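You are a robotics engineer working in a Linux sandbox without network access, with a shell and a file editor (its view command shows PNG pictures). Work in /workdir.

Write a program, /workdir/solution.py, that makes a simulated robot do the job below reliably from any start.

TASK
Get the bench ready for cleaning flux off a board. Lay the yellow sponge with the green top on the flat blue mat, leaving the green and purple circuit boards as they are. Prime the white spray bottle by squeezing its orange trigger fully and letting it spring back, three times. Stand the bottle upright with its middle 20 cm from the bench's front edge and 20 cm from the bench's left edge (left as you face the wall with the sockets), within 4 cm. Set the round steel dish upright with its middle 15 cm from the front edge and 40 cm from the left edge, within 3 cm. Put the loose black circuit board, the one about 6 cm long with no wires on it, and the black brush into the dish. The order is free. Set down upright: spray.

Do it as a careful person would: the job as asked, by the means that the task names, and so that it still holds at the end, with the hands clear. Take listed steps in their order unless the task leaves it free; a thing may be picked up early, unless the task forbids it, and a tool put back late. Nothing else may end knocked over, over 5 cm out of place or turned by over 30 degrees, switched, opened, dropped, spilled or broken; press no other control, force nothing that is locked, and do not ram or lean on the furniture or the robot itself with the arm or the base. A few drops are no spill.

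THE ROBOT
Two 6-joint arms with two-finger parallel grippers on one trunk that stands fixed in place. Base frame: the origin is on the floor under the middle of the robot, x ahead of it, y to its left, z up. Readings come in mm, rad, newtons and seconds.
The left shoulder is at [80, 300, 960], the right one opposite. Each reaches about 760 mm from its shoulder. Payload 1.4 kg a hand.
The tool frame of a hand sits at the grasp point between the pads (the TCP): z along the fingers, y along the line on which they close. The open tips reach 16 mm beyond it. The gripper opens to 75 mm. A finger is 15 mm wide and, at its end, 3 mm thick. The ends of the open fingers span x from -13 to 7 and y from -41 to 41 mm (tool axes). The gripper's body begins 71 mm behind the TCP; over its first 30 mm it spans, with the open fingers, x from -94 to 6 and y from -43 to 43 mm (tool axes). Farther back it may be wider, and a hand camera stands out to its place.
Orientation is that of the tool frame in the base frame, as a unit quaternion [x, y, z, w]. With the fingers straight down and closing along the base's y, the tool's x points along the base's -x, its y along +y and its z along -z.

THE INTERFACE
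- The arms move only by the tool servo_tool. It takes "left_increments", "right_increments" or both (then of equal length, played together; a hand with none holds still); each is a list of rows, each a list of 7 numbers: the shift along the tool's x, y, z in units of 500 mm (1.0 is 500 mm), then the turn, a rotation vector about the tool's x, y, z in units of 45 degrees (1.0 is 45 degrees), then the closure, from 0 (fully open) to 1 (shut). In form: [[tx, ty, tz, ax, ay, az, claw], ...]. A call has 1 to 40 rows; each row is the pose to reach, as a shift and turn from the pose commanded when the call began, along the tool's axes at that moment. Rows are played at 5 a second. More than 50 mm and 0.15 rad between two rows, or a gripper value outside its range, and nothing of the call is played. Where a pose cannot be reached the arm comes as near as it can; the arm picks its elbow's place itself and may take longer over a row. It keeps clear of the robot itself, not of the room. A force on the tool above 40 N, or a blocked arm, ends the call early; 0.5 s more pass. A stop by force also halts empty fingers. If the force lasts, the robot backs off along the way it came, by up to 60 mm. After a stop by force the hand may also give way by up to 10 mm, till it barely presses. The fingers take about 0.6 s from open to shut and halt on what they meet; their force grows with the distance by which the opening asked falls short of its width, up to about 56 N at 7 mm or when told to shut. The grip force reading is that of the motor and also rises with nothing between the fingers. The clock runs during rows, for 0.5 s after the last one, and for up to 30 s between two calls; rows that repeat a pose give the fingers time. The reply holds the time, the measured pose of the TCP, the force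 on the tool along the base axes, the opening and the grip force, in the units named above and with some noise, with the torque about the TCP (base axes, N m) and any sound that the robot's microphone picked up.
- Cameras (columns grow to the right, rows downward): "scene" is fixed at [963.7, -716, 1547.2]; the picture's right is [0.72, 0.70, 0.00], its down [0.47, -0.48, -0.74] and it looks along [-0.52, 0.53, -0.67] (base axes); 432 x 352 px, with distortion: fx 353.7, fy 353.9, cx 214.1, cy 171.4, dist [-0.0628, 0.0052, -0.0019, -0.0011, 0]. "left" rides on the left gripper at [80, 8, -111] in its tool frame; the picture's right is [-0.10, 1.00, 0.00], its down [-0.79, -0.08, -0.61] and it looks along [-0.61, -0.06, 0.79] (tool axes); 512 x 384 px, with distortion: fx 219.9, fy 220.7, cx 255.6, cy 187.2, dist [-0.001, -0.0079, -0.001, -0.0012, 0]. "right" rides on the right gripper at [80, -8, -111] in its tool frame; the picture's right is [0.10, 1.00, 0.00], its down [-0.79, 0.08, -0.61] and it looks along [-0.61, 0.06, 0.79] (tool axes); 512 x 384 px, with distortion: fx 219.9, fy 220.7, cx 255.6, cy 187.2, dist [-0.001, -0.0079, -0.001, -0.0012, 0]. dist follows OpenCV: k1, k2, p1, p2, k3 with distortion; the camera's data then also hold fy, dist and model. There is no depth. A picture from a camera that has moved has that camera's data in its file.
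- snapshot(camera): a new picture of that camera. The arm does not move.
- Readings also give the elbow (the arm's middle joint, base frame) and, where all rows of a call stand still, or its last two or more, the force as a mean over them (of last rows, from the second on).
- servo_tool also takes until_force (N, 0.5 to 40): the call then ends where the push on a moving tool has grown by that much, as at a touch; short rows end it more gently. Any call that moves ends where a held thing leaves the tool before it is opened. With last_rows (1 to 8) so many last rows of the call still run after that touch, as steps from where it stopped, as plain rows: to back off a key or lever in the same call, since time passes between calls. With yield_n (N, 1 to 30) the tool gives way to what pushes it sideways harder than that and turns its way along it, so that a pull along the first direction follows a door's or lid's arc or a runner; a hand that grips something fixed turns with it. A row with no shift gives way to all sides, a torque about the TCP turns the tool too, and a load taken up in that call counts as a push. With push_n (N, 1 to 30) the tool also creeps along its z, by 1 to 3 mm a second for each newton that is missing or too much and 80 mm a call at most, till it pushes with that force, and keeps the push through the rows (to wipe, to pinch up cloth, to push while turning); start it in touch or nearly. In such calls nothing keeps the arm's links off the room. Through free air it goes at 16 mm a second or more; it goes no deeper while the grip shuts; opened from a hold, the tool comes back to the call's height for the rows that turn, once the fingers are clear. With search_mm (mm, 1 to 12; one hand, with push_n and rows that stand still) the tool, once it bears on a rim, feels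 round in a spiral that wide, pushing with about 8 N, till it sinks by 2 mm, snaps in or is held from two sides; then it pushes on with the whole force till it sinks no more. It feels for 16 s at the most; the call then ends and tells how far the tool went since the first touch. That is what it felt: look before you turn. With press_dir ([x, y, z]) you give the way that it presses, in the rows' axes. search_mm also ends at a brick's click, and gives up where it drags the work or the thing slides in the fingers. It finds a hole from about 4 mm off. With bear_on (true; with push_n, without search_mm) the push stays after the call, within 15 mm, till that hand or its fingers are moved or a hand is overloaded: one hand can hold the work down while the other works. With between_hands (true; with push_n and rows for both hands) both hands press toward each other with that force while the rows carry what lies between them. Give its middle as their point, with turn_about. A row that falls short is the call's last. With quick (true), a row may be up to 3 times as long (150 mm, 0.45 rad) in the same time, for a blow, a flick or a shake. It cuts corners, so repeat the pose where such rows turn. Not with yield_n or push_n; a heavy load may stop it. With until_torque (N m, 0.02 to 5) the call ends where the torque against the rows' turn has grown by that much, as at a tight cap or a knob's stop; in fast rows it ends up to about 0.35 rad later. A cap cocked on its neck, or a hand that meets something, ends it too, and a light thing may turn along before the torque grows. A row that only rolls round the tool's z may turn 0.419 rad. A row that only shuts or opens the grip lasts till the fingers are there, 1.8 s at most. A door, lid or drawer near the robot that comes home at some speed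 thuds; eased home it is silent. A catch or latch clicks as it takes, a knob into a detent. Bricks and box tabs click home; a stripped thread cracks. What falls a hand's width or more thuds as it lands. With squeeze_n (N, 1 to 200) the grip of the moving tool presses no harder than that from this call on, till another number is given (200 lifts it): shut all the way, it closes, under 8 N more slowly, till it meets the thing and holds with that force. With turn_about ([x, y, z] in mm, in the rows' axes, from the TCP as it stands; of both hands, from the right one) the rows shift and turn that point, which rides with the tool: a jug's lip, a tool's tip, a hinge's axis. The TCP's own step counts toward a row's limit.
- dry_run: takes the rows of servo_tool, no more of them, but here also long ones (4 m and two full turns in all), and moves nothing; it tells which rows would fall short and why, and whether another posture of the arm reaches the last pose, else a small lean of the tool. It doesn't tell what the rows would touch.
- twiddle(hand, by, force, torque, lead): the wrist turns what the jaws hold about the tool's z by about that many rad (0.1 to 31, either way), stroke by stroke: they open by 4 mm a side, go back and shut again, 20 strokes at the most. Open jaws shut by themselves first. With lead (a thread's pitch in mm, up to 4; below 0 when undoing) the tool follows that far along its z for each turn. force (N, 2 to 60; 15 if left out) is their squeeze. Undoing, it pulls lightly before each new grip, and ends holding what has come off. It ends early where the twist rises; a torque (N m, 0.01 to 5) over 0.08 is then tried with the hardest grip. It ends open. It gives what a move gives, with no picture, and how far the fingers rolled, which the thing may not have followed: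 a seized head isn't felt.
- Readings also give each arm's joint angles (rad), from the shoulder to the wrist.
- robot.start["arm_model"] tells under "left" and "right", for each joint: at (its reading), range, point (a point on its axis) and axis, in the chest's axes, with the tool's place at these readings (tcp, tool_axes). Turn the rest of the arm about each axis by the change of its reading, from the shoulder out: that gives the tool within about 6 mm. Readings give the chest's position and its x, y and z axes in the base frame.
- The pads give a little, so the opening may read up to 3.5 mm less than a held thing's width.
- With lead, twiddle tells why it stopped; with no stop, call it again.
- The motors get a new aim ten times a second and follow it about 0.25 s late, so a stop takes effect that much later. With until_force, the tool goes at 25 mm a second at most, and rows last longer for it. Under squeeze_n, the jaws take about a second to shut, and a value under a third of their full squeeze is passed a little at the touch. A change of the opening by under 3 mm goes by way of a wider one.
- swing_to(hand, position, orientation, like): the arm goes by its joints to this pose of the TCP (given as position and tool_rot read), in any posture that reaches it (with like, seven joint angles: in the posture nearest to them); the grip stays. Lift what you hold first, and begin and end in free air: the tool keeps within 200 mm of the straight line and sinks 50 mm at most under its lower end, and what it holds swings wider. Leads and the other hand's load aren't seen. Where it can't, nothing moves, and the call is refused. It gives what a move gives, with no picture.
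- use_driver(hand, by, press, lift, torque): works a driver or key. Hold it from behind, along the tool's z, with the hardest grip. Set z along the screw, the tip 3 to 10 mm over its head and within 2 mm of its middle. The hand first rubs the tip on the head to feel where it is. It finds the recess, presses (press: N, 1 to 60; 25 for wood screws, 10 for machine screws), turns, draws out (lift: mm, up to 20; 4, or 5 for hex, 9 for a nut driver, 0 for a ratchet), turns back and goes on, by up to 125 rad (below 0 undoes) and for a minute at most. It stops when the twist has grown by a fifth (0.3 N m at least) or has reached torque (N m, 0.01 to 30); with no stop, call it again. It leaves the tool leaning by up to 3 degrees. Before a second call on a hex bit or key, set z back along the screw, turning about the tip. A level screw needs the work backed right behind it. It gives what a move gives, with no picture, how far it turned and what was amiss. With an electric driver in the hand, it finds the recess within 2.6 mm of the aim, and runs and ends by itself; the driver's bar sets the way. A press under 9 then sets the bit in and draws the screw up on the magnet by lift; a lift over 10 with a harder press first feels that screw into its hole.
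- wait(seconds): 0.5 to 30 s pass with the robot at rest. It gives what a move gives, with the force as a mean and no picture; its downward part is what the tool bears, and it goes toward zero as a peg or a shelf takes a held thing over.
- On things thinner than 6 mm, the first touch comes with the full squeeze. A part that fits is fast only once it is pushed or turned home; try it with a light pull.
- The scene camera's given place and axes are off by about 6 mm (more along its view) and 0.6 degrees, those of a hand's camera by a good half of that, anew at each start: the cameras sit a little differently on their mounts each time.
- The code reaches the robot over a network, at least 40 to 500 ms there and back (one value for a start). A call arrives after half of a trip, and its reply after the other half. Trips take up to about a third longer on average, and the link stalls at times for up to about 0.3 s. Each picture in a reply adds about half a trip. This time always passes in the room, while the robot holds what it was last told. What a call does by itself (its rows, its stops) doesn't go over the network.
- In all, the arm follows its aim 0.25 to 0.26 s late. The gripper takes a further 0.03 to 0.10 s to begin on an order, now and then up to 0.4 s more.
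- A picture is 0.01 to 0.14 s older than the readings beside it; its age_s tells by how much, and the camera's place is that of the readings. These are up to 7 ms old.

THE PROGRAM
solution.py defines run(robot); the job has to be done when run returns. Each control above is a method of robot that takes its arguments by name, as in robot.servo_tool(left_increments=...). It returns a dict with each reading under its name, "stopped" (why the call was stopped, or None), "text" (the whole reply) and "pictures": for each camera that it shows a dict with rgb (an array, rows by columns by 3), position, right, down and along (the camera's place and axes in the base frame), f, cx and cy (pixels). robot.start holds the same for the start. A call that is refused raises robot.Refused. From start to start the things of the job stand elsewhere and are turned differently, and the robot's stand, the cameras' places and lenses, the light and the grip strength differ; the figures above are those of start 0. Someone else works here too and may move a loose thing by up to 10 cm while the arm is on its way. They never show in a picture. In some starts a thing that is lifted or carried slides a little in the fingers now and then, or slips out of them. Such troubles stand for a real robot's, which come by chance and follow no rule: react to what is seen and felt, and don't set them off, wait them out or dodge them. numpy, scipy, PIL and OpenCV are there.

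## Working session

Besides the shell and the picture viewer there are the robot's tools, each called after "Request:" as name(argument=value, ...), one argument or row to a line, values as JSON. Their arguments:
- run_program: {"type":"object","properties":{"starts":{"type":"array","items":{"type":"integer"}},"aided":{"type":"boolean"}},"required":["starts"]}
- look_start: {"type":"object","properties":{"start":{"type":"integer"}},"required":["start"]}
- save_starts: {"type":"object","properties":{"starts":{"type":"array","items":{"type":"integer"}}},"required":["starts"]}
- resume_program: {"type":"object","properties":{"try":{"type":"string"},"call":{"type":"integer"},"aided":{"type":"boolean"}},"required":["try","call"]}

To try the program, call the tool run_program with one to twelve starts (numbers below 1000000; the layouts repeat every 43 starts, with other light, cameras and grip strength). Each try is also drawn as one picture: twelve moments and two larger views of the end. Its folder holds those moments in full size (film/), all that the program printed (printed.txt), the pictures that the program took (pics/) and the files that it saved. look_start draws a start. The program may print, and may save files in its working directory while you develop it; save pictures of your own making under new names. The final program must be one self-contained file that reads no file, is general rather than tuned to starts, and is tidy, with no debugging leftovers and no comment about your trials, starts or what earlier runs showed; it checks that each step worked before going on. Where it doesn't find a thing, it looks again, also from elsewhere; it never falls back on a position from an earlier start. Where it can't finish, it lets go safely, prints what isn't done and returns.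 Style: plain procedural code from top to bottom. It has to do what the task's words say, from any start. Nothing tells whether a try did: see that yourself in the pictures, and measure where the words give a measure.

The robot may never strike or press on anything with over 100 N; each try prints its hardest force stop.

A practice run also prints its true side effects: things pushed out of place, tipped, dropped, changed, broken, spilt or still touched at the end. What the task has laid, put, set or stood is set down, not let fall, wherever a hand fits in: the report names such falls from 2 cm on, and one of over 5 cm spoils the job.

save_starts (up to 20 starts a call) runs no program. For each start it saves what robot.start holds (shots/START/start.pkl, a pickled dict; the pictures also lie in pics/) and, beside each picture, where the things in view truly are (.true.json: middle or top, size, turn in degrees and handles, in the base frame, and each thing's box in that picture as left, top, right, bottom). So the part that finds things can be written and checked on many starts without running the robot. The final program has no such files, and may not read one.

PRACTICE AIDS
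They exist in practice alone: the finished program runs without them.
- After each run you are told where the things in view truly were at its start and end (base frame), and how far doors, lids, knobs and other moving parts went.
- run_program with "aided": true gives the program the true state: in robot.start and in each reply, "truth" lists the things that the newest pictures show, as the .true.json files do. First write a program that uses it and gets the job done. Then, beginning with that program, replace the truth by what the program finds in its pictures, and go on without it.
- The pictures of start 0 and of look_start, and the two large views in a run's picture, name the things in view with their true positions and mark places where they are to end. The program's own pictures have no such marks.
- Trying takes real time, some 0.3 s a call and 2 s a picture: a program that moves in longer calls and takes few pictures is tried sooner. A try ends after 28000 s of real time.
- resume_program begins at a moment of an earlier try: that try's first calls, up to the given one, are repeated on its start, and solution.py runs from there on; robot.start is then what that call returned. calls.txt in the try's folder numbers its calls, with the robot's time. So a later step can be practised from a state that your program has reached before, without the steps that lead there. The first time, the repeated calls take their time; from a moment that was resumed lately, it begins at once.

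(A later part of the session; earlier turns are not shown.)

```bash
cd /workdir; cat src/50_things* src/60_view*
```

```text
# ---------------------------------------------------------------- finding things


def prism(outline, width):
    """A convex part from its side outline (along, height) and its width."""
    return np.array([(x, side * width / 2, BENCH + z) for x, z in outline for side in (-1, 1)], float)


def block(x0, x1, width, z0, z1):
    return prism([(x0, z0), (x1, z0), (x1, z1), (x0, z1)], width)


def drum(radius, z0, z1):
    return np.vstack([radius * heading(np.arange(12) * np.pi / 6) + (BENCH + z) * UP for z in (z0, z1)])


# Each thing as convex parts, with whether each shows the thing's colour (0.5: it may); then its length, width and height from above.
MODELS = {
    "bottle": ([(drum(16, 163, 183), 1), (drum(10.5, 183, 196), 1), (block(45, 58, 16, 209, 225), 1),
                (prism([(33, 202), (40, 203), (47, 178), (40, 177)], 13), 1), (prism([(40, 177), (47, 178), (45, 157), (39, 157)], 13), 1),
                (prism([(-33, 212), (-26, 222), (5, 224), (5, 196), (-18, 194)], 22), 0), (prism([(5, 224), (44, 226), (44, 208), (5, 196)], 22), 0),
                (prism([(-38, 184), (-33, 212), (-18, 194)], 20), 0), (drum(13, 138, 163), 0)], 36, 36, 173),
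    "sponge": ([(block(-47, 47, 54, 25, 32), 1), (block(-42, 42, 64, 25, 32), 1)], 94, 64, 30),
    "board": ([(block(-26, 26, 28, 8.5, 11), 1), (block(-26, 26, 28, -4, 8), 0.5)], 52, 29, 9),
    "brush": ([(prism([(-68, 0), (-68, 5), (66, 21), (67, 16)], 10), 1), (prism([(37, 0), (68, 2), (66, 21), (35, 17)], 11), 1)], 136, 14, 10),
    "green": ([(block(-35, 35, 46, 4, 7), 1)], 70, 46, 6),
    "purple": ([(block(-22, 22, 32, 4, 6), 1)], 44, 32, 6)}
SURE = {"bottle": 0.62, "sponge": 0.8, "board": 0.6, "brush": 0.62, "green": 0.7, "purple": 0.6, "dish": 0.4}
RIM, RIM_TOP, FLOOR, FLOOR_TOP = 74.3, BENCH + 42, 65.5, BENCH + 10
HULLS = {"bottle": [drum(42, 0, 95), np.vstack([drum(42, 80, 95), drum(17, 140, 195)]), block(-40, 60, 24, 182, 226)], "dish": [drum(77, 0, 43)],
         "sponge": [block(-48, 48, 66, 0, 34)], "brush": [block(-70, 70, 14, 0, 20)], "board": [block(-27, 27, 30, 0, 13)],
         "green": [block(-37, 37, 50, 4, 8)], "purple": [block(-24, 24, 36, 4, 7)]}
# What may hide a thing, or be taken for it.
HIDDEN_BY = {"bottle": [], "purple": ["bottle"], "green": ["bottle"], "sponge": ["bottle", "green"], "dish": ["bottle"],
             "brush": ["bottle", "sponge", "dish"], "board": ["bottle", "green", "purple", "sponge", "dish", "brush"]}


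def ramp(values, low, high):
    return np.clip((values - low) / (high - low), 0, 1)


def colour_of(name, view):
    """How much each pixel shows the colour of a thing, from 0 to 1."""
    rgb = view["rgb"]
    hue, saturation, value = hue_of(rgb)
    pale = rgb[(saturation < 0.35) & (value > 60) & (value < 240)]
    hue, saturation, value = hue_of(rgb * (pale.mean() / pale.mean(0)) if len(pale) > 500 else rgb)
    if name in ("board", "brush"):
        size = 2 * int(view["K"][0, 0] * (35 / 800 if view["name"] == "scene" else 35 / 160)) + 1
        around = cv2.morphologyEx(cv2.blur(value, (3, 3)), cv2.MORPH_CLOSE, np.ones((size, size), np.uint8))
        levels = (0.55, 0.33) if view["name"] == "scene" else (0.35, 0.26)
        return ramp(value / (around + 1), *levels) * ramp(saturation * value, 45, 25)
    middle, spread, least = {"bottle": (31, 13, 0.4), "sponge": (130, 35, 0.15), "green": (135, 35, 0.15), "purple": (270, 35, 0.15)}[name]
    return ramp(np.abs(hue - middle), spread + 6, spread) * ramp(saturation, least, 1.7 * least) * ramp(value, 10, 22)


def filled(image, size):
    """The image with its gaps up to this size closed."""
    padded = np.pad(image.astype(np.float32), size)
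    return cv2.morphologyEx(padded, cv2.MORPH_CLOSE, cv2.getStructuringElement(cv2.MORPH_ELLIPSE, (size, size)))[size:-size, size:-size]


def speckled(view, pose):
    """How much a board's top shows bright parts among dark ones, from 0 to 1."""
    x, y = grid(np.linspace(-21, 21, 29), np.linspace(-9, 9, 13))
    gray = np.log(sample(view["rgb"], project(view, placed(np.c_[x, y, 0 * x + BENCH + 11], pose))).mean(-1) + 10)
    return ramp(np.percentile(gray, 90) - np.percentile(gray, 15), 0.2, 0.7)


def placed(points, pose, lift=0.0):
    return points @ turn(2, pose[2]).T + [pose[0], pose[1], lift]


def without(view, names):
    """The view with these things marked as hiding what lies behind them."""
    covered = view["covered"].astype(np.uint8)
    for name in names:
        for hull in HULLS[name] if name in S["things"] else []:
            pixels = project(view, placed(hull, S["things"][name], IN_DISH[name] if in_dish(name) else 0.0))
            if np.abs(pixels).max() < 3000:
                cv2.fillConvexPoly(covered, cv2.convexHull(np.round(pixels).astype(np.int32)), 1)
    return dict(view, covered=covered > 0)


def matcher(name, view, colour, near):
    """A function that tells how well the thing covers its colour in the picture (0 to 1), at a pose close to this one.

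    A fourth number in the pose lifts the thing.
    """
    parts = MODELS[name][0]
    lift = MAT_TOP - BENCH if name in ("sponge", "board", "brush") and on_mat(near) else 0.0
    around = placed(np.vstack([part for part, _ in parts]), near, lift)
    around = project(view, np.vstack([around + 16 * way for way in heading(np.arange(8) * np.pi / 4)]
                                     + [placed(drum(60, 157, 225), near)] * (name == "bottle")))
    corner, step = around.min(0), np.sqrt(np.prod(np.ptp(around, axis=0))) / 130 + 1e-3
    columns, rows = np.clip(np.ptp(around, axis=0) / step, 8, 500).astype(int)
    pixels = corner + step * np.stack(np.meshgrid(np.arange(columns), np.arange(rows)), -1)
    window = cv2.fillConvexPoly(np.zeros((rows, columns), np.uint8), cv2.convexHull(((around - corner) / step).astype(np.int32)), 1)
    seen = window * in_sight(view, pixels)
    shown = sample(colour, pixels) * seen
    if name == "board":
        shown = filled(shown, 31) * seen
    blur = max(0.7 / step, 1.0)

    def match(pose):
        canvas = np.zeros((rows, columns), np.uint8)
        solids = [(placed(part, pose, lift + pose[3:].sum()), shade) for part, shade in parts]
        for points, shade in sorted(solids, key=lambda solid: -np.linalg.norm(solid[0].mean(0) - view["place"])):
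            hull = cv2.convexHull(np.round(16 * (project(view, points) - corner) / step).clip(-30000, 30000).astype(np.int32))
            cv2.fillConvexPoly(canvas, hull, int(2 * shade), cv2.LINE_8, 4)
        drawn = cv2.GaussianBlur((canvas == 2).astype(np.float32), (0, 0), blur)
        whole, drawn, counted = (drawn ** 2).sum(), drawn * seen * (canvas != 1), shown * (canvas != 1)
        return 2 * (drawn * counted).sum() / (max((drawn ** 2).sum(), 0.7 * whole) + (counted ** 2).sum() + 1)

    return match


def rim_matcher(view):
    """As matcher, for the dish: how sharply its rim and the edge of its floor stand out."""
    gray = cv2.GaussianBlur(np.log(view["rgb"].mean(2) + 15), (0, 0), 0.7)
    slope = np.stack([cv2.Sobel(gray, cv2.CV_32F, 1, 0) / 8, cv2.Sobel(gray, cv2.CV_32F, 0, 1) / 8])
    slope /= np.hypot(*slope) + 0.04
    turned = [cv2.GaussianBlur(image, (0, 0), 0.7) for image in (slope[0] ** 2 - slope[1] ** 2, 2 * slope[0] * slope[1])]
    ring = heading(np.arange(60) * np.pi / 30)

    def match(pose):
        total = 0.0
        for radius, z, weight in ((RIM, RIM_TOP, 0.65), (FLOOR, FLOOR_TOP, 0.35)):
            pixels = project(view, pose[..., None, :] * [1, 1, 0] + radius * ring + z * UP)
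            tangent = np.roll(pixels, 1, -2) - np.roll(pixels, -1, -2)
            angle = 2 * np.arctan2(tangent[..., 1], tangent[..., 0])
            seen = in_sight(view, pixels)
            across = -np.cos(angle) * sample(turned[0], pixels) - np.sin(angle) * sample(turned[1], pixels)
            total += weight * (np.sign(across) * np.sqrt(np.abs(across)) * seen).sum(-1) / np.maximum(seen.sum(-1), 40)
        return total

    return match


def polish(match, pose, reach):
    """The pose near this one that matches best, and its match."""
    simplex = np.vstack([pose, pose + reach * np.diag([1, 1, 0.03, 1][:len(pose)])])
    options = {"initial_simplex": simplex, "xatol": 0.1, "fatol": 1e-3, "maxfev": 40 * len(pose)}
    best = minimize(lambda x: -match(x), pose, method="Nelder-Mead", options=options)
    return best.x, -best.fun


def on_mat(pose, margin=0.0):
    return "mat" in S and (np.abs((pose[:2] - S["mat"][:2]) @ turn(2, S["mat"][2])[:2, :2]) < MAT_SIZE / 2 - margin).all()


def work_area(places):
    """Which places lie on the free part of the bench."""
    if "bench" not in S:
        return np.ones(places.shape[:-1], bool)
    back = (places[..., :2] - S["bench"][:2]) @ heading(S["bench"][2])[:2]
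    return (back > 10) & (back < 430)


def peaks(score, count, apart):
    found = []
    for _ in range(count):
        row, column = np.unravel_index(score.argmax(), score.shape)
        found.append((row, column))
        score = score.copy()
        score[max(row - apart, 0):row + apart, max(column - apart, 0):column + apart] = -1
    return found


def guesses(name, view, colour, low, high):
    """Rough poses at which a patch of the thing's colour and size lies."""
    _, length, width, height = MODELS[name]
    flat, seen, places = top_view(dict(view, rgb=colour), BENCH + height, np.subtract(low, 90), np.add(high, 90), 3.0)
    flat = filled(flat * seen, 9 if name == "board" else 1)
    offsets = np.stack(np.meshgrid(*[np.arange(-81, 82, 3.0)] * 2, indexing="ij"), -1)
    yaws = np.arange(1 if name == "bottle" else 18) * np.pi / 18
    scores = []
    for yaw in yaws:
        out = (np.abs(offsets @ turn(2, yaw)[:2, :2]) - [length / 2, width / 2]).max(-1)
        inner, outer = (out < 0).astype(np.float32), (out < 12).astype(np.float32)
        scores.append(2 * cv2.filter2D(flat, -1, inner) / (inner.sum() + cv2.filter2D(flat, -1, outer)))
    best = np.max(scores, 0) * work_area(places) * ((places[..., :2] >= low) & (places[..., :2] <= high)).all(-1)
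    return [np.r_[places[at][:2], yaws[np.argmax(scores, 0)[at]]] for at in peaks(best, 6, 10) if best[at] > max(0.25, 0.7 * best.max())]


def prepared(name, view):
    """The view without what hides the thing, and the thing's colour in it."""
    colour = colour_of(name, view)
    if name == "bottle":
        view = dict(view, covered=view["covered"] & (colour < 0.5))
    return without(view, HIDDEN_BY[name]), colour


def locate(name, view, near=None, within=130.0):
    """The poses (x, y, yaw) at which one picture shows a thing, each with how well it matches, the best first."""
    low, high = ((250, -750), (850, 600)) if near is None else (near[:2] - within, near[:2] + within)
    found = []
    if name == "dish":
        match = rim_matcher(without(view, HIDDEN_BY[name]))
        poses = np.stack(np.meshgrid(np.arange(low[0], high[0], 3.0), np.arange(low[1], high[1], 3.0), [0.0], indexing="ij"), -1)[:, :, 0]
        score = np.array([match(row) for row in poses]) * work_area(poses)
        found = [polish(match, poses[at], 2.0) for at in peaks(score, 4, 3)]
    else:
        view, colour = prepared(name, view)
        for guess in guesses(name, view, colour, low, high):
            match = matcher(name, view, colour, guess)
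            turns = {"bottle": np.arange(8) * np.pi / 4, "brush": [0, np.pi]}.get(name, [0])
            tries = sorted([guess + [0, 0, angle] for angle in turns], key=match)[-3:]
            pose = max([polish(match, pose, 6.0) for pose in tries], key=lambda entry: entry[1])[0]
            pose, score = polish(matcher(name, view, colour, pose), pose, 2.0)
            found.append((pose, score * (speckled(view, pose) if name == "board" else 1.0)))
    return sorted([entry for entry in found if entry[1] > SURE[name]], key=lambda entry: -entry[1])


def fit_bottle(views, pose, across):
    """The bottle's pose from several views at once, and its match in the last, which alone sets its place across the hand."""
    matches = [matcher("bottle", *prepared("bottle", view), pose) for view in views]
    start = np.r_[pose, 0]

    def together(x):
        return np.mean([match(x) for match in matches]) - np.sum(((x - start) / [70, 70, 3, 50]) ** 2)

    fitted = polish(together, polish(together, start, 6.0)[0], 3.0)[0]
    best = max([fitted + step * np.r_[across, 0] for step in np.arange(-12, 12.1, 0.5)], key=matches[-1])
    return best[:3], matches[-1](best)


def locate_in_dish(name, view):
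    """The best pose for the board (a patch of fine detail) or the brush (a dark bar) in the dish, and its match."""
    middle = S["things"]["dish"][:2]
    rgb, seen, _ = top_view(view, BENCH + IN_DISH[name] + 9, middle - 90, middle + 90, 1.0)
    gray = np.log(rgb.mean(2) + 10).astype(np.float32)
    x, y, yaw = grid(np.arange(-48, 49, 3.0), np.arange(-48, 49, 3.0), np.arange(36) * np.pi / 36)
    poses = np.c_[x, y, yaw][np.hypot(x, y) < (48 if name == "board" else 25)]

    def under(image, along, across):
        points = np.c_[along, across] @ np.swapaxes(turn(2, poses[:, 2])[:, :2, :2], 1, 2) + poses[:, None, :2] + 90
        return sample(image * seen, points[..., ::-1])

    if name == "board":
        detail = ramp(np.sqrt(np.abs(cv2.cornerMinEigenVal(gray, 5))), 0.015, 0.05)
        score = under(detail, *grid(np.linspace(-24, 24, 9), np.linspace(-13, 13, 6))).mean(1)
    else:
        along = np.linspace(-48, 48, 25)
        one, bar, other = [under(gray, along, 0 * along + across) for across in (-10, 0, 10)]
        score = (ramp(np.minimum(one, other) - bar, 0.08, 0.3) * (bar > 0)).mean(1) - np.hypot(*poses.T[:2]) / 500
    return poses[score.argmax()] + np.r_[middle, 0], score.max()
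# ---------------------------------------------------------------- looking from close by


def viewpoints(name, spot, rather):
    """Hands and joint angles from which a hand's camera sees a thing at this spot well, the best first."""
    found = []
    for hand in SIDE:
        place, axes = S["mount"][hand]
        sight = axes @ [0, -0.42, 1] / np.hypot(0.42, 1)
        distances = [270, 310] if name in ("dish", "brush") else [200, 230, 270, 320]
        swing, tilt, distance = grid(np.arange(-1.2, 1.3, 0.2), np.arange(-0.2, 1.2, 0.1), distances)
        azimuth = np.arctan2(*(spot - foot(hand))[1::-1]) + swing
        R = aim(azimuth, tilt)
        eye = spot - distance[:, None] * (R @ sight)
        q, room = solve(hand, eye - R @ place, R)
        cost = 0.3 * np.abs(swing) + distance / 200 + np.abs(tilt - (0.8 if name == "bottle" else 0.0)) - (hand == rather)
        if name == "bottle" and name in S["things"]:
            cost += 0.7 * np.abs(np.cos(azimuth - S["things"][name][2]))
        usable = (room > 10) & ~cramped(q) & (clearance(hand, q) > (60 if name == "bottle" else 35))
        found += [(cost[k], hand, q[k]) for k in np.flatnonzero(usable) if name == "bottle" or not hidden(eye[k], spot[None])]
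    return [entry[1:] for entry in sorted(found, key=lambda entry: entry[0])]


def close_views(name, spot, count, rather=None):
    """Pictures of a spot, taken one after the other from places well apart."""
    choices = viewpoints(name, np.r_[spot[:2], BENCH + (185 if name == "bottle" else 15)], rather)
    for _ in range(count):
        if not choices:
            break
        hand, q = choices[0]
        choices = [(other, angles) for other, angles in choices if other != hand or np.abs(angles - q).max() > 0.6]
        if park(other_hand(hand)) and travel(hand, q):
            yield look(hand)


def other_hand(hand):
    return "left" if hand == "right" else "right"


def apart(a, b):
    """How far two poses are from each other; a turn counts by how far it moves a point 40 mm from the middle."""
    return np.hypot(np.linalg.norm((a - b)[:2]), 40 * wrap(a[2] - b[2]))


def note(name, pose):
    """Notes where a thing is now. What lies in the dish goes with it."""
    for other in contents() if name == "dish" else []:
        S["things"][other] = S["things"][other] + (pose - S["things"][name]) * [1, 1, 0]
    S["things"][name] = pose
    S["seen close"].discard(name)


def keep(name, pose, view):
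    """Notes a sighting. One from afar does not replace one from close by that it bears out."""
    S["seen"].add(name)
    before = S["things"].get(name)
    if view["name"] == "scene" and name in S["seen close"] and np.linalg.norm((pose - before)[:2]) < 12:
        return
    if before is not None and name not in ("bottle", "brush"):  # the others look the same both ways round
        pose = np.r_[pose[:2], before[2] + (name != "dish") * wrap(pose[2] - before[2], np.pi)]
    note(name, pose)
    if view["name"] != "scene" and name != "dish":
        S["seen close"].add(name)


def spot_in(name, view, anywhere=False):
    """Looks for a thing in a picture, first where it was last seen. Tells whether it is there."""
    if name in MOVABLE:
        areas = [(S["things"][name], 130)] if name in S["things"] else []
        areas += [(None, 0)] * anywhere
    else:
        areas = [(S["mat"], 110)]
    empty = [pose for other, pose in S["empty"] if other == name and view["name"] == "scene"]
    for near, within in areas:
        for pose, _ in locate(name, view, near, within):
            if all(np.linalg.norm((pose - other)[:2]) > 15 for other in empty):
                keep(name, pose, view)
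                return True
    return False


def search(name):
    """Looks for a thing with the hands' cameras: where it was last seen, then all along the bench. Tells whether it is found."""
    spots = [(S["things"][name], 2)] if name in S["things"] else []
    if name in MOVABLE:
        spots += [(on_bench(back, right), 1) for back in (130, 300) for right in range(-100, 1000, 200)]
    else:
        spots += [(S["mat"], 2)]
    return any(spot_in(name, view, True) for spot, count in spots for view in close_views(name, spot, count))


def look_into_dish():
    """Looks in the dish for the brush and the board, unless they have been seen elsewhere."""
    for view in close_views("dish", S["things"]["dish"], 3):
        for name in [name for name in ("brush", "board") if name not in S["seen"]]:
            pose, score = locate_in_dish(name, view)
            report("in dish", name, score)  # debug
            if score > 0.65:
                keep(name, pose, view)
        if S["seen"] >= set(IN_DISH):
            break
```

```bash
cd /workdir; cat src/70_plan*
```

```text
# ---------------------------------------------------------------- planning

PINCH, TIP = np.array([2.0, 0.0, 10.0]), np.array([6.7, 0.0, 16.0])
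TILTS = [0.0, 0.2, 0.4, 0.55, 0.7, 0.8, 0.87]
HANG = {"bottle": 13.0, "dish": 10.0}  # how much lower a heavy thing may hang than the readings tell


def grip_table(spots, heights, R, width, opening, cost, skew=0.0):
    """Grips that pinch at these spots, with the fingertips this high above the bench."""
    p = spots - R @ PINCH
    p[:, 2] = BENCH + heights - (R @ TIP)[:, 2]
    return [dict(zip(("p", "R", "width", "opening", "cost", "skew"), values))
            for values in zip(p, R, *[np.broadcast_to(column, len(p)) for column in (width, opening, cost, skew)])]


def grips(name):
    """The ways to hold a thing, in its own frame. A skew grip turns the thing by that much as the fingers shut."""
    if name == "sponge":
        azimuth, tilt, back = grid([0, np.pi], TILTS, [0, 14, 28])
        return grip_table(-back[:, None] * heading(azimuth), 13, aim(azimuth, tilt), 64, OPEN, tilt + (back / 22) ** 2)
    if name == "board":
        side, tilt, back, skew = grid(range(4), TILTS, [-2, 6, 14], [0, -0.2, 0.2, -0.4, 0.4])
        across = side % 2 == 0
        cost = tilt + np.where(across, (back / 12) ** 2, 0.5 + (back / 5) ** 2) + 3 * np.abs(skew) * np.where(across, 1, 2)
        return grip_table(-back[:, None] * heading(side * np.pi / 2), 2.5, aim(side * np.pi / 2, tilt), np.where(across, 29, 52),
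                          np.where(across, 52 + 30 * np.abs(skew), OPEN), cost, skew)
    if name == "brush":
        azimuth, tilt, along, skew = grid([0, np.pi], TILTS, [12, -5, 28], [0, -0.25, 0.25, -0.5, 0.5])
        return grip_table(along[:, None] * heading(0 * along), 2.5, aim(azimuth, tilt), 9, 40 + 30 * np.abs(skew),
                          tilt + np.abs(along - 12) / 25 + 3 * np.abs(skew), skew)
    if name == "dish":
        angle, side, tilt = grid(np.arange(24) * np.pi / 12, [-1, 1], TILTS[:5])
        R = turn(2, angle) @ turn(1, 0.3) @ aim(side * np.pi / 2, tilt)
        return grip_table(69.5 * heading(angle), 20, R, 3, 36, tilt)
    azimuth, tilt = grid([0, np.pi], [0.6, 0.8, 1.0, 1.2, 1.4])
    head = [dict(p=(BENCH + 208) * UP, R=R, width=22, opening=64, cost=0.3 * abs(t - 0.9), skew=0) for R, t in zip(aim(azimuth, tilt), tilt)]
    side, lean, tilt = grid([-1, 1], [-0.15, 0, 0.15], [1.35, 1.5])
    return head + [dict(p=(BENCH + 156) * UP - 5 * R[:, 2], R=R, width=31, opening=47, cost=1.8 + abs(k), skew=0)
                   for R, k in zip(aim(side * (np.pi / 2 - lean), tilt), lean)]


def trigger_grips():
    """The ways to have one finger before the trigger and the other behind the neck, under the head's tail."""
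    side, tilt = grid([-1, 1], [1.35, 1.5])
    return [dict(p=[14, 0, BENCH + 149] + 2 * R[:, 2], R=R, width=62, opening=OPEN, cost=3 * (1.5 - t), skew=0)
            for R, t in zip(aim(side * np.pi / 2, tilt), tilt)]


def hand_at(grip, poses, lift=0.0):
    """Where the hand is when it holds a thing at these poses."""
    R = turn(2, poses[..., 2])
    return R @ grip["p"] + poses * [1, 1, 0] + np.multiply.outer(lift, UP), R @ grip["R"]


def as_held(grip, pose):
    """The pose that a thing takes when the fingers shut on it."""
    spot = (grip["p"] + grip["R"] @ PINCH)[:2]
    return np.r_[pose[:2] + (turn(2, pose[2]) - turn(2, pose[2] + grip["skew"]))[:2, :2] @ spot, pose[2] + grip["skew"]]


def way_out(name, R):
    """From a grip to the free air next to it."""
    if name == "bottle":
        return -85 * R[..., 2]
    return 60 * UP - 25 * R[..., 2] * [1, 1, 0]


def reach_room(hand, name, grip, poses, lift, width):
    """Room to reach and clearance from other things for the hand at a thing and on its way in."""
    p, R = hand_at(grip, poses, lift)
    q, room = solve(hand, np.array([p + share * way_out(name, R) for share in (0, 0.4, 1)]), np.array([R] * 3))
    room = np.where(cramped(q), -1, room).min(0)
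    return room, (clearance(hand, q, width, name).min(0) if np.any(room > 0) else room)


def footprint(name):
    """Points on the outline and the underside of a thing."""
    x, y = grid(*[np.arange(-78, 79, 3.0)] * 2)
    points = np.c_[x, y, 0 * x + BENCH]
    depth = -np.min([outside(points, np.zeros(3), shape) for shape in SHAPES[name]], 0)
    return points[(depth >= 0) & (((depth < 3) & ((x + y) % 6 == 0)) | ((x % 18 == 0) & (y % 18 == 0)))]


def spread_out(name, poses, lift):
    """The footprint at each of these poses."""
    return footprint(name) @ np.swapaxes(turn(2, poses[..., 2]), -1, -2) + (poses * [1, 1, 0] + np.multiply.outer(lift, UP))[..., None, :]


def thing_gap(name, poses, lift):
    return gaps(spread_out(name, poses, lift), name, False).min(-1)


def goal_spot(name):
    return on_bench(*{"bottle": (200, 200), "dish": (150, 400)}[name])


def goals(name):
    """Poses at which a thing may be set down for good, the height of the surface there and the cost of each."""
    if name == "sponge":
        u, v, yaw = grid(np.arange(-124, 125, 4.0), np.arange(-56, 57, 4.0), np.arange(18) * np.pi / 18)
        poses = placed(np.c_[u, v, 0 * u], S["mat"]) + np.outer(yaw + S["mat"][2], UP)
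        poses = poses[np.min([outside(poses, S["things"][board], SHAPES[board][0]) for board in ("green", "purple")], 0) > 36]
        x, y = grid(np.linspace(-44, 44, 9), np.linspace(-30, 30, 11))
        under = np.c_[x, y, 0 * x] @ np.swapaxes(turn(2, poses[:, 2]), 1, 2) + poses[:, None] * [1, 1, 0]
        share = ramp(outside(under, S["mat"], (0, *MAT_SIZE / 2, 0)), 3, -3).mean(1)
        poses, share = poses[share > 0.62], share[share > 0.62]
        gap = thing_gap(name, poses, 0.0)
        poses, cost = poses[gap > 4.5], (14 * (1 - share) + 0.3 * np.maximum(9 - gap, 0))[gap > 4.5]
        return np.vstack([poses, poses + np.pi * UP]), MAT_TOP - BENCH, np.r_[cost, cost]
    if name in IN_DISH:
        yaw, side = grid(np.arange(36) * np.pi / 18, [-1, 1] if name == "board" else [0])
        poses = S["things"]["dish"] * [1, 1, 0] + 31 * side[:, None] * heading(yaw + np.pi / 2) + np.outer(yaw, UP)
        other = "brush" if name == "board" else "board"
        if in_dish(other):
            gap = outside(spread_out(name, poses, 0.0), S["things"][other], SHAPES[other][0]).min(-1)
            return poses, IN_DISH[name], 0.3 * np.maximum(7 - gap, 0)
        toward = np.arctan2(*(S["things"]["dish"] - foot("right"))[1::-1])
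        return poses, IN_DISH[name], 1.5 * wrap(yaw - toward, np.pi) ** 2
    angle, off, yaw = grid(np.arange(6) * np.pi / 3, [0, 12], np.arange(24) * np.pi / 12)
    keep = (off > 0) | (angle == 0)
    poses = goal_spot(name) * [1, 1, 0] + off[:, None] * heading(angle) + np.outer(yaw, UP) - 5 * (name == "bottle") * heading(yaw)
    poses, cost = poses[keep], off[keep] / 8
    if name == "bottle" and S["squeezes"] < 3:
        ease = np.max([np.minimum(*reach_room(hand, name, grip, poses, 0.0, OPEN)) for hand in SIDE for grip in trigger_grips()], 0)
        toward = np.arctan2(*(goal_spot(name) - foot("left"))[1::-1])
        cost += 5 * (ease < 12) + wrap(poses[:, 2] - toward - np.pi / 2, np.pi) ** 2 + 0.3 * (np.sin(poses[:, 2]) < 0)
        cost += 1.5 * (np.cos(poses[:, 2] - np.arctan2(*(goal_spot(name) - S["eye"])[1::-1])) > 0.88)
    cost += 0.3 * np.maximum(8 - outside(spread_out(name, poses, 0.0), S["mat"], (0, *MAT_SIZE / 2, 0)).min(-1), 0)
    free = thing_gap(name, poses, 0.0) > 8
    return poses[free], 0.0, cost[free]


def spare_spots(name):
    """Free places on the bench where a thing can wait, as goals gives them."""
    back, right, yaw = grid(np.arange(90, 300, 40), np.arange(70, 850, 45), np.arange(12) * np.pi / 6)
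    poses = np.array([on_bench(*spot) for spot in zip(back, right)]) * [1, 1, 0] + np.outer(yaw, UP)
    free = (thing_gap(name, poses, 0.0) > 35) & (outside(poses, S["mat"], (0, *MAT_SIZE / 2, 0)) > 75)
    for other in ("bottle", "dish"):
        free &= (other == name) | (np.linalg.norm((poses - goal_spot(other))[:, :2], axis=1) > 150)
    return poses[free], 0.0, np.linalg.norm((poses - S["things"][name])[free, :2], axis=1) / 200


def surface(name):
    """How high above the bench a thing lies."""
    return IN_DISH[name] if in_dish(name) else (MAT_TOP - BENCH) * on_mat(S["things"][name], -10)


def carry_path(hand, name, grip, start, goal):
    """Poses and heights along which a held thing goes to its goal, as low as the things on the way let it; or None."""
    best, hang = (np.inf, None), HANG.get(name, 0.0)
    lifts = np.array([20.0, 29, 38, 48, 58, 70]) + hang
    across = np.cross((goal - start) * [1, 1, 0], UP)
    across /= np.linalg.norm(across) + 1e-6
    short = wrap(goal[2] - start[2])
    for bow, twist in zip(*grid([0, -90, 90, -180, 180], [short, short - np.copysign(2 * np.pi, short)])):
        share = np.linspace(0, 1, int((np.linalg.norm((goal - start)[:2]) + 2 * abs(bow)) / 20 + abs(twist) / 0.08) + 3)[:, None]
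        poses = start + share * np.r_[(goal - start)[:2], twist] + bow * np.sin(np.pi * share) * across
        back = (poses[:, :2] - S["bench"][:2]) @ heading(S["bench"][2])[:2]
        left = (poses[:, :2] - S["bench"][:2]) @ heading(S["bench"][2] + np.pi / 2)[:2]
        if abs(bow) / 6 >= best[0] or back.min() < min(back[0], back[-1], 60) - 1 or left.max() > max(left[0], left[-1], -60) + 1:
            continue
        stack = np.broadcast_to(poses[:, None], (len(poses), len(lifts), 3))
        q, room = solve(hand, *hand_at(grip, stack, lifts))
        if room.max(1).min() < 0:
            continue
        gap = np.minimum(thing_gap(name, stack, lifts - hang), clearance(hand, q, grip["width"], name))
        need = np.minimum(12, np.minimum(gap[0].max() - 1 + 40 * share, gap[-1].max() - 1 + 40 * (1 - share)))
        if not (gap >= need).any(1).all():
            continue
        least = lifts[(gap >= need).argmax(1)]
        steps = np.abs(np.subtract.outer(np.arange(len(poses)), np.arange(len(poses))))
        heights = (least - 12 * np.maximum(steps - 1, 0)).max(1)
        q, room = solve(hand, *hand_at(grip, poses, heights))
        cost = heights.max() * (3 if hang else 0.5) + abs(bow) / 6
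        if room.min() > 0 and np.abs(np.diff(q, axis=0)).max() < 0.4 and not cramped(q).any() and cost < best[0]:
            best = cost, (poses, heights)
    return best[1]


def strain(room, gap):
    """The cost of working close to the arm's limits or to other things."""
    return np.where((room > 1.5) & (gap > 1), np.maximum(15 - room, 0) / 12 + np.maximum(14 - gap, 0) / 6, np.inf)


def ease_at(hand, name, grip, poses, level, costs):
    """The cost of setting a thing down, or taking it up, at each of the poses; only the most promising are fully checked."""
    total = costs + strain(solve(hand, *hand_at(grip, poses, level))[1], 99)
    order = np.argsort(total)[:60]
    room, gap = reach_room(hand, name, grip, poses[order], level, min(grip["width"] + 12, OPEN))
    checked = np.full(len(poses), np.inf)
    checked[order] = total[order] + strain(room + 99 * (room > 1.5), gap + 8)
    return checked


def taking_cost(name, hand, grip):
    """The cost of bringing a hand to a grip on a thing where it lies. Grips like those that have failed cost more."""
    pose = as_held(grip, S["things"][name])
    p, R = hand_at(grip, pose)
    if solve(hand, p, R)[1] < 0:
        return np.inf
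    cost = grip["cost"] + strain(*reach_room(hand, name, grip, pose, surface(name), grip["opening"]))
    cost += 0.8 * sum((name, hand) == miss[:2] and np.linalg.norm(miss[2] - grip["R"]) < 0.4 for miss in S["misses"])
    return cost + 9 * any(name == "dish" and outside(p, S["things"][other], SHAPES[other][0]) < 28 for other in contents())


def plan(name, targets):
    """The best hand, grip and goal for moving a thing to one of the targets; or None."""
    poses, level, costs = targets
    options = []
    for hand in SIDE if len(poses) else []:
        for grip in grips(name):
            start, cost = as_held(grip, S["things"][name]), taking_cost(name, hand, grip)
            if np.isfinite(cost):
                total = cost + ease_at(hand, name, grip, poses, level, costs + 0.15 * np.abs(wrap(poses[:, 2] - start[2])))
                options += [(total[k], hand, grip, start, poses[k]) for k in np.argsort(total)[:12:4] if np.isfinite(total[k])]
    for cost, hand, grip, start, goal in sorted(options, key=lambda option: option[0])[:40]:
        path = carry_path(hand, name, grip, start, goal)
        if path is not None:
            return {"name": name, "hand": hand, "grip": grip, "goal": goal, "level": level, "path": path, "cost": cost}
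    return None


def out_of_the_way(other, move):
    """Targets for a thing at which it does not hinder a planned move."""
    p, R = hand_at(move["grip"], *move["path"])
    p, R = np.vstack([p, p + way_out(move["name"], R)]), np.vstack([R, R])
    p, R, arm = true_chain(move["hand"], solve(move["hand"], p, R)[0])
    swept = np.concatenate([p[:, None] + hand_balls(OPEN)[::3, :3] @ np.swapaxes(R, 1, 2), arm], 1).reshape(-1, 3)
    swept = swept[swept[:, 2] < BENCH + SHAPES[other][-1][4] + 60]
    poses, level, costs = spare_spots(other)
    if other in HANG:
        final = goals(other)
        poses, costs = np.vstack([poses, final[0]]), np.r_[costs + 3, final[2]]
    free = np.array([np.linalg.norm((swept - pose)[:, :2], axis=1).min() > 115 for pose in poses], bool)
    return poses[free], level, costs[free]


def next_move(name, loose):
    """The move that brings a thing to its goal; else one that takes a loose thing out of its way, or lays it down for a better grip."""
    targets = goals(name)
    loose = [other for other in loose if other != name and other in S["seen"] and not in_dish(other)]
    if not len(targets[0]):
        for other in loose if name in HANG else []:
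            if outside(spread_out(other, S["things"][other], 0.0), goal_spot(name), (0, 0, 0, 65 if name == "bottle" else 85)).min() < 0:
                return plan(other, spare_spots(other))
        return None
    direct = plan(name, targets)
    endings = [(grip["cost"] + ease_at(hand, name, grip, *targets).min(), hand, grip) for hand in SIDE for grip in grips(name)
               if name == "sponge" or (direct is None and not grip["skew"])]
    endings = sorted([ending for ending in endings if np.isfinite(ending[0])], key=lambda ending: ending[0])
    enough = min([ending[0] - 4.2 for ending in endings] + [targets[2].min()]) + 5 if name == "sponge" else 7.0
    if direct and (direct["cost"] < enough or S["detours"].get(name, 0) > 2):
        return direct
    S["detours"][name] = S["detours"].get(name, 0) + 1
    for other in loose:
        pose = S["things"].pop(other)
        freed = plan(name, goals(name))
        S["things"][other] = pose
        move = freed and freed["cost"] < enough and plan(other, out_of_the_way(other, freed))
        if move:
            return move
    poses, level, costs = spare_spots(name)
    onward = [cost + ease_at(hand, name, grip, poses, level, costs) for cost, hand, grip in endings[:12] if cost < enough]
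    return (onward and plan(name, (poses, level, np.min(onward, 0)))) or direct
```

```bash
cd /workdir; cat src/80_do* src/90_main* dev/aid.py dev/tr.sh dev/mk.sh
```

```text
# ---------------------------------------------------------------- handling

SQUEEZE = {"sponge": 7, "board": 30, "brush": 35, "dish": 200, "bottle": 200}
PRESS = {"sponge": 1, "board": 2, "brush": 2, "dish": 4, "bottle": 5}


def lag(hand):
    """How far the hand is from where it is aimed."""
    return hand_pose(hand)[0] - aimed(hand)[0]


def grip_pose(name, grip):
    return hand_at(grip, as_held(grip, S["things"][name]), surface(name))


def look_again(name, hand, views):
    """Measures a thing from the hand that stands before it. Tells whether it is still where it was."""
    before = S["things"][name]
    views.append(look(hand))
    if name == "bottle":
        across = np.cross(aimed(hand)[1][:, 2], UP)
        pose, score = fit_bottle(views, before, across / np.linalg.norm(across))
        report("fit", pose - before, score)  # debug
        if score > 0.5:
            keep(name, pose, views[-1])
            return apart(pose, before) < 25
    if not spot_in(name, views[-1]):
        report("not seen", name)  # debug
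        S["empty"].append((name, before))
        return False
    report("hover", name, S["things"][name] - before)  # debug
    return name != "bottle" and apart(S["things"][name], before) < 20


def reach_for(name, hand, grip):
    """Puts the open fingers round a thing, looking at it on the way. If that fails, takes them away again and tells so."""
    views = []
    for view in close_views(name, S["things"][name], 2, hand) if name == "bottle" else []:
        if spot_in(name, view):
            views.append(view)
            break
    p, R = grip_pose(name, grip)
    q, room = solve(hand, p + way_out(name, R), R)
    if room < 0 or clearance(hand, q) < 0 or not (park(other_hand(hand)) and travel(hand, q)):
        return False
    for share, step in ((0.6, 12), (0, 7)):
        S["tag"] = f"hover {share} {name}"  # debug
        if not look_again(name, hand, views):
            break
        room, gap = reach_room(hand, name, grip, as_held(grip, S["things"][name]), surface(name), grip["opening"])
        if room < -1 or gap < -3:
            report("no room", room, gap)  # debug
            break
        p, R = grip_pose(name, grip)
        if share == 0:
            set_grip(hand, grip["opening"], 1)
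        if not straight(hand, p + share * way_out(name, R), R, step) or np.linalg.norm(lag(hand)) > 20:
            report("blocked", lag(hand))  # debug
            break
        settle(hand, 1.5, 3 if share else 2)
        if np.linalg.norm(lag(hand)) > 7:
            report("blocked", lag(hand))  # debug
            break
        if share == 0:
            return True
    back_out(name, hand, S["reply"][hand + "_grip_width"], aimed(hand)[0] - p)
    return False


def back_out(name, hand, width, already=0.0):
    """Opens the fingers this wide, takes them away from the thing and opens them fully."""
    set_grip(hand, min(width, OPEN), 2)
    report("opened", lag(hand), S["reply"][hand + "_force"])  # debug
    p, R = aimed(hand)
    straight(hand, p + way_out(name, R) - already, R, 12)
    set_grip(hand, OPEN, 1)
    swing(hand, S[hand]["aim"])


def holds(hand, grip):
    """Whether the fingers stand as far apart as the thing makes them; a sponge gives a good deal."""
    least = 16 if grip["width"] > 60 else max(grip["width"] - 6, 1)
    return least < S["reply"][hand + "_grip_width"] < grip["width"] + 6


def held_pose(hand, grip):
    """Where the thing in the hand is."""
    p, R = hand_pose(hand)
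    turned = R @ grip["R"].T
    return np.r_[(p - turned @ grip["p"])[:2], np.arctan2(turned[1, 0], turned[0, 0])]


def carry(hand, grip, poses, heights):
    """Takes the held thing along a path, a stretch at a time. Tells whether it arrived."""
    q = solve(hand, *hand_at(grip, poses, heights))[0]
    stops = not straight(hand, *hand_at(grip, poses[0], heights[0]), 8)
    for first in range(1, len(q), 6):
        if stops > 2 or not holds(hand, grip):
            return False
        settle(hand, 4, 2)
        stretch = list(q[first:first + 6])
        stops += not follow(hand, stretch + stretch[-1:])
        carried()  # debug
    if not holds(hand, grip):
        return False
    settle(hand, 2.5, 2)
    return holds(hand, grip) and np.linalg.norm((held_pose(hand, grip) - poses[-1])[:2]) < 25


def over_dish(hand, goal):
    """The goal, put right by a last look at the dish; or None if the dish is not there."""
    before = S["things"]["dish"]
    if not (spot_in("dish", look(hand)) or spot_in("dish", look("scene"))):
        return None
    moved = (S["things"]["dish"] - before) * [1, 1, 0]
    report("dish", moved)  # debug
    return goal + moved if np.linalg.norm(moved) < 20 else None


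def lower(name, hand, grip, pose, level):
    """Lowers the held thing until the surface bears it. Tells whether its way down was free."""
    p, R = hand_at(grip, pose, level)
    straight(hand, np.r_[p[:2], aimed(hand)[0][2]], R, 8)
    straight(hand, p + (8 + HANG.get(name, 0)) * UP, R, 8)
    report("above", lag(hand), S["reply"][hand + "_force"])  # debug
    if name in IN_DISH and lag(hand)[2] > 14:
        return False
    settle(hand)
    follow(hand, [S[hand]["aim"]] * 15, push_n=PRESS[name], press_dir=(-S[hand]["told"][1][2]).tolist())
    report("down", lag(hand), S["reply"][hand + "_force"])  # debug
    return True


def shift(move):
    """Picks a thing up and sets it down as planned; where it can't go there, puts it back. Tells whether it got there."""
    name, hand, grip, goal = move["name"], move["hand"], move["grip"], move["goal"]
    report("move", name, hand, S["things"][name], goal, move["cost"], np.arccos(-grip["R"][2, 2]), grip["width"], move["path"][1].max())  # debug
    if not reach_for(name, hand, grip):
        return False
    start, level = as_held(grip, S["things"][name]), surface(name)
    path = carry_path(hand, name, grip, start, goal)
    if path is not None:
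        set_grip(hand, 0, 2, squeeze_n=SQUEEZE[name])
    report("grip", path is not None, S["reply"][hand + "_grip_width"], S["reply"][hand + "_gripper_force"], lag(hand))  # debug
    if path is None or not holds(hand, grip):
        back_out(name, hand, grip["opening"])
        return False
    arrived = carry(hand, grip, *path)
    report("carried", arrived, S["reply"][hand + "_grip_width"], lag(hand))  # debug
    S["tag"] = "held " + name  # debug
    if arrived and name in IN_DISH and move["level"] > 0:
        goal = over_dish(hand, goal)
    else:  # debug
        look(hand)  # debug
    arrived = arrived and goal is not None and lower(name, hand, grip, goal, move["level"])
    if not arrived and holds(hand, grip):
        here = np.linalg.norm((path[0] - held_pose(hand, grip)) * [1, 1, 0], axis=1).argmin()
        if carry(hand, grip, path[0][here::-1], path[1][here::-1]):
            lower(name, hand, grip, start, level)
    note(name, held_pose(hand, grip))
    back_out(name, hand, min(grip["width"] + (20 if name == "dish" or grip["width"] == 22 else 12), grip["opening"]))
    S["tag"] = "left " + name  # debug
    look(hand)  # debug
    return arrived


def prime(hand, grip):
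    """Squeezes the trigger to its stop and lets it come back, until three strokes are counted. Tells whether they are."""
    report("prime", hand, np.arccos(-grip["R"][2, 2]))  # debug
    if not reach_for("bottle", hand, grip):
        return False
    S["tag"] = "priming"  # debug
    look(hand)  # debug
    while S["squeezes"] < 3:
        squeezed = set_grip(hand, 0, 5, squeeze_n=32)
        report("trigger", squeezed, S["reply"][hand + "_gripper_force"], trig(), lag(hand))  # debug
        set_grip(hand, min(squeezed + 7, OPEN), 1)
        pushes_back = S["reply"][hand + "_gripper_force"] > 1.5
        report("  half", S["reply"][hand + "_grip_width"], S["reply"][hand + "_gripper_force"], trig())  # debug
        set_grip(hand, OPEN, 5)
        look(hand)  # debug
        report("  open", trig())  # debug
        if not (43 < squeezed < 55 and pushes_back):
            break
        S["squeezes"] += 1
    back_out("bottle", hand, OPEN)
    S["seen close"].discard("bottle")
    return S["squeezes"] >= 3


# ---------------------------------------------------------------- the job

JOBS = {"sponge": "laying the sponge on the mat", "bottle": "standing the bottle at its place", "priming": "priming the bottle",
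        "dish": "setting the dish at its place", "board": "putting the board into the dish", "brush": "putting the brush into the dish"}


def glance():
    """Parks the arms and notes what the scene camera shows outside the dish. Gives the picture."""
    for hand in SIDE:
        park(hand)
    S["tag"] = "review"  # debug
    view, inside = look("scene"), contents()
    S["seen"] = set()
    for name in HIDDEN_BY:
        if name not in inside:
            spot_in(name, view, True)
    check()  # debug
    S["tag"] = "search"  # debug
    if "bottle" not in S["seen"]:
        search("bottle")
    return view


def review():
    """Finds all things anew, with the hands' cameras where the scene camera does not show them."""
    view = glance()
    mat = find_mat(view)
    if mat is not None and np.linalg.norm((mat - S["mat"])[:2]) > 10:
        report("mat", mat - S["mat"])  # debug
        S["mat"] = mat
    if ("dish" in S["seen"] or search("dish")) and not S["seen"] >= set(IN_DISH):
        S["tag"] = "inside"  # debug
        look_into_dish()
    S["tag"] = "search"  # debug
    for name in HIDDEN_BY:
        if name not in S["seen"] and name not in HANG and (name in MOVABLE or name not in S["things"]):
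            report("search", name)  # debug
            if not (in_dish(name) and spot_in(name, view, True)):
                search(name)


def finished(job):
    if job == "priming":
        return S["squeezes"] >= 3
    if job not in S["seen"]:
        return False
    pose = S["things"][job]
    if job in IN_DISH:
        return in_dish(job)
    if job == "sponge":
        boards = [name for name in ("green", "purple") if name in S["things"]]
        return on_mat(pose, 4) and all(outside(spread_out(job, pose, 0.0), S["things"][name], SHAPES[name][0]).min() > -3 for name in boards)
    middle = pose[:2] + 5 * (job == "bottle") * heading(pose[2])[:2]
    return np.linalg.norm(middle - goal_spot(job)[:2]) < (27 if job == "bottle" else 23 if contents() else 18)


def attempt(job, loose, last_resort):
    """Makes one move toward a job, for which the loose things may be shifted. Tells whether there was one to make."""
    name = "bottle" if job == "priming" else job
    needed = {name, *{"sponge": ["green", "purple"], "board": ["dish"], "brush": ["dish"]}.get(job, [])}
    if name not in S["seen"] or not needed <= set(S["things"]):
        return False
    if job == "priming":
        cost, hand, grip = min([(taking_cost(name, hand, grip), hand, grip) for hand in SIDE for grip in trigger_grips()], key=lambda c: c[0])
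        if cost < 4:
            if not prime(hand, grip):
                S["misses"].append((name, hand, grip["R"]))
            return True
        if not last_resort:
            return False
    move = next_move(name, loose)
    if not move:
        return False
    S["urgent"] = job if move["name"] != name else None
    if not shift(move):
        S["misses"].append((move["name"], move["hand"], move["grip"]["R"]))
    return True


def get_bearings():
    """Finds the mat and the bench, and measures the errors of arms and cameras. Tells whether that worked."""
    spot_in("bottle", make_view("scene", S["robot"].start["pictures"]["scene"]), True)
    for hand in ("right", "left"):
        park(hand)
    for seed in range(4):
        view = look("scene")
        mat = find_mat(view)
        front = None if mat is None else find_front(view, mat)
        if front is None:
            continue
        S["mat"], S["bench"] = mat, front
        glance()
        S["tag"] = "cal"  # debug
        if survey(seed):
            S["seen close"] = set()
            return True
    return False


def run(robot):
    begin(robot)
    if not get_bearings():
        print("Nothing is done: the mat and the bench's edges could not be made out.")
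        return
    for tries_left in range(24, -1, -1):
        review()
        jobs = sorted([job for job in JOBS if not finished(job)], key=lambda job: job != S["urgent"])
        unfinished = [name for name in MOVABLE if name in jobs]
        if not (tries_left and (any(attempt(job, unfinished, False) for job in jobs) or any(attempt(job, MOVABLE, True) for job in jobs))):
            break
    for hand in SIDE:
        park(hand)
    print("Not done: " + "; ".join(JOBS[job] for job in jobs) + "." if jobs else "All done.")
    final()  # debug


import pickle
np.set_printoptions(precision=1, suppress=True, linewidth=200)
LOG = []
TRUE = {}
NAMES = {"bottle": "flux remover spray", "dish": "parts dish", "board": "spare controller board", "brush": "flux brush", "sponge": "sponge"}
def look(name):
    r = S["robot"].snapshot(camera=name)
    v = make_view(name, r["pictures"][name])
    TRUE.clear(); TRUE.update({t["name"]: t for t in r.get("truth") or []})
    LOG.append(dict(tag=S.get("tag"), pic=r["pictures"][name], name=name, truth=r.get("truth"), reply={k: x for k, x in S["reply"].items() if k not in ("pictures", "text")},
                    state={k: pickle.loads(pickle.dumps(S[k])) for k in ("arm", "scene", "mount", "things", "mat", "bench", "left", "right", "seen", "squeezes") if k in S}))
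    return v
def trig():
    return [t["now"] for t in S["reply"].get("truth") or [] if "trigger" in t["name"]]
def report(*a):
    line = " ".join(f"{x:.2f}" if isinstance(x, float) else str(np.array(x)) if isinstance(x, list) else str(x) for x in a)
    open("trace.txt", "a").write(f"{S['reply']['t']:.0f} {line}\n")
def check():
    out = []
    for n, k in NAMES.items():
        if n not in S["seen"]: out.append(n + " unseen")
        if k in TRUE and n in S["things"]:
            t = TRUE[k]; c = np.array(t["centre"][:2]); a = np.radians(t.get("yaw", 0))
            if n == "bottle": c = c + 10 * heading(a)[:2]
            out.append(f"{n} {(S['things'][n][:2] - c).round()} z{t['centre'][2]:.0f} t{t.get('tilt')}")
    report("check", " | ".join(out))
_run = run
def run(robot):
    try:
        _run(robot)
    finally:
        pickle.dump(LOG, open("log.pkl", "wb"))
        pickle.dump({k: S[k] for k in S if k not in ("robot", "reply", "debug views")}, open("state.pkl", "wb"))
_follow = follow
def follow(hand, path, **options):
    before = joints(hand); a0 = S[hand]["aim"]
    ok = _follow(hand, path, **options)
    st = S[hand]
    open("joints.txt", "a").write(f"{S['reply']['t']:.1f} {hand[0]} n{len(path)} " + " ".join(str((1000 * x).round().astype(int).tolist()).replace(" ", "") for x in (st["aim"], st["aim"] - a0, joints(hand) - before, joints(hand) - st["aim"], st["lead"], st["trim"])) + f" {lag(hand).round(1).tolist()}\n".replace(", ", ","))
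    return ok
def carried():
    T = {t["name"]: t for t in S["reply"].get("truth") or []}
    hand = "left" if S["left"]["grip"] > 0.5 else "right"
    out = [f"{n} {np.array(T[k]['centre']).round()} y{T[k].get('yaw')} t{T[k].get('tilt')}" for n, k in NAMES.items() if k in T and np.linalg.norm((T[k]["centre"] - hand_pose(hand)[0])[:2]) < 80]
    report("  seg", lag(hand), S["reply"][hand + "_grip_width"], hand_pose(hand)[0].round(), *out)
def final():
    S["tag"] = "final"; look("scene"); report("final", S["squeezes"])
for d in /workdir/runs/$(printf %03d $1)_start${2:-*}; do echo "== $d"; grep -Ev "${3:- (in|opened|above) }" $d/trace.txt | cut -c1-${4:-170}; cat $d/printed.txt | tail -n 8; done
cd /workdir; cat src/[0-9]*.py dev/aid.py "$@" > solution.py; python3 -m py_compile solution.py
```

```bash
cd /workdir/dev; cat j3.py; python3 j3.py 2>&1 | tail -30; cat s1.py | head -40
```

```text
from j1 import *
reset()
def arms(h,q):
    z=chain(h,q+np.vstack([np.zeros(6),1e-3*np.eye(6)]))[0][:,2];return (z[0]-z[1:])/1e-3
D={'free':[],'bottle':[],'dish':[]}
for k,(d,R) in enumerate(rows(13)):
    tr=open(d+'/trace.txt').read().split('\n');spans=[];cur=None
    print(d[-7:],[l[:60] for l in tr if 'stopped' in l][:2])
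    for l in tr:
        a=l.split()
        if len(a)<2: continue
        if a[1]=='move': cur=a[2]
        if a[1]=='grip': t0=float(a[0])
        if a[1]=='carried': spans.append([t0,float(a[0]),float(a[0])+25,cur if a[2]=='True' else 'bad'])
    stops=[float(l.split()[0]) for l in tr if 'stopped' in l]
    for r in R:
        if any(0<r['t']-t+1<70 for t in stops): continue
        kind='free'
        for t0,t1,t2,c in spans:
            if t0<r['t']<t2: kind=c if t0+5<r['t']<t1+0.5 and c in D and r['lag'][2]>-15 else None
        if kind is None or (kind=='free' and np.abs(r['daim']).max()==0) or np.abs(r['err']).max()>60: continue
        h={'l':'left','r':'right'}[r['h']]
        D[kind].append(np.r_[k,r['err']-r['lead']-r['trim'],r['lead']/FRICTION/1000,arms(h,r['aim']/1000)/100,r['daim'],h=='left'])
for kind,A in D.items():
    A=np.array(A);print(kind,len(A))
    for j in range(6):
        s=A[(np.abs(A[:,7+j])>0.9)&((np.abs(A[:,19+j])>30)|(kind!='free'))];e,d,M=s[:,1+j],s[:,7+j],s[:,13+j]
        X=np.c_[-d,-d*np.abs(M),1+0*d,M] if kind=='free' else np.c_[-d,M]
        if j in(0,5) : X=np.c_[-d,1+0*d]
        c=np.linalg.lstsq(X,e,rcond=None)[0];r=e-X@c
        per=[np.mean(-(d*e)[s[:,0]==k]-np.mean(-d[s[:,0]==k])*np.mean(e[s[:,0]==k])) for k in range(12)] if kind=='free' else ''
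        print(' j',j,len(s),c,'res',r.std().round(1),np.round(per) if kind=='free' else '')
start22 []
start24 ['199 stopped: stopped in row 7 (right hand): the arm was bloc', '337 stopped: stopped in row 2 (right hand): the held thing l']
start26 []
_start3 []
_start4 []
_start5 ['957 stopped: stopped in row 2 (right hand): the arm was bloc']
_start6 []
_start7 ['162 stopped: stopped in row 2 (right hand): the arm was bloc', '166 stopped: stopped in row 2 (right hand): the arm was bloc']
_start9 []
free 1180
 j 0 986 [2.51 0.67] res 4.4 [2. 2. 3. 3. 4. 2. 2. 3. 2. 2. 3. 2.]
 j 1 1100 [-0.12  2.63 -1.7   0.63] res 6.6 [8. 7. 8. 7. 8. 8. 7. 8. 6. 4. 8. 7.]
 j 2 1063 [6.96 0.04 1.56 0.12] res 11.8 [ 9.  6.  6.  7.  7.  8.  7.  6.  7.  6.  7. 10.]
 j 3 1068 [ 3.75  1.86 -1.19  0.88] res 8.0 [4. 3. 6. 6. 6. 6. 6. 7. 6. 4. 6. 6.]
 j 4 756 [ 4.2   3.02 -0.27  1.14] res 3.5 [6. 3. 5. 6. 7. 5. 6. 5. 5. 5. 5. 6.]
 j 5 758 [4.6  0.48] res 4.7 [3. 5. 4. 4. 4. 5. 3. 5. 3. 3. 4. 4.]
bottle 88
 j 0 88 [ 1.86 -0.84] res 2.4 
 j 1 88 [11.3   6.85] res 12.7 
 j 2 88 [4.83 7.55] res 13.3 
 j 3 87 [ 3.65 53.97] res 10.2 
 j 4 88 [ 4.89 49.14] res 4.8 
 j 5 86 [ 3.4  -0.38] res 3.9 
dish 35
 j 0 35 [1.87 0.47] res 2.0 
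 j 1 35 [14.82  4.5 ] res 5.5 
 j 2 35 [6.2  5.74] res 9.7 
 j 3 33 [-1.31 58.97] res 8.0 
 j 4 35 [17.18 36.74] res 4.5 
 j 5 35 [1.22 0.72] res 4.3 
from lib import *
run=int(sys.argv[1])
for d in sorted(glob.glob(f'/workdir/runs/{run:03d}_start*')):
    s=int(d.split('start')[1]);L=log(run,s);tr=[l.split() for l in open(d+'/trace.txt')];c=0
    for i,e in enumerate(L):
        if e['tag']=='held sponge':
            c+=1
            if c>6: break
            restore(e);h=e['name'];T={t['name']:t for t in e['truth']};p,R=hand_pose(h);t=T.get('sponge')
            g=[a for a in tr if a[1]=='grip' and float(a[0])<e['reply']['t']][-1]
            T0={t['name']:t for t in L[i-1]['truth']};T1={t['name']:t for t in L[i+1]['truth']}
            if t is None: print(s,i,'no truth');continue
            f=R[:,2]*[1,1,0];f/=np.linalg.norm(f);rel=np.array(t['centre'])-(p+R@TIP)
            print(s,i,h[0],f"tilt {np.arccos(-R[2,2]):.2f} w {g[3]}->{e['reply'][h+'_grip_width']} F{g[4]} ahead {rel@f:.0f} side {rel@R[:,1]:.0f} up {rel[2]:.0f} height {2*(t['top_z']-t['centre'][2]):.0f} end z {T1['sponge']['centre'][2] if 'sponge' in T1 else ''}")
```

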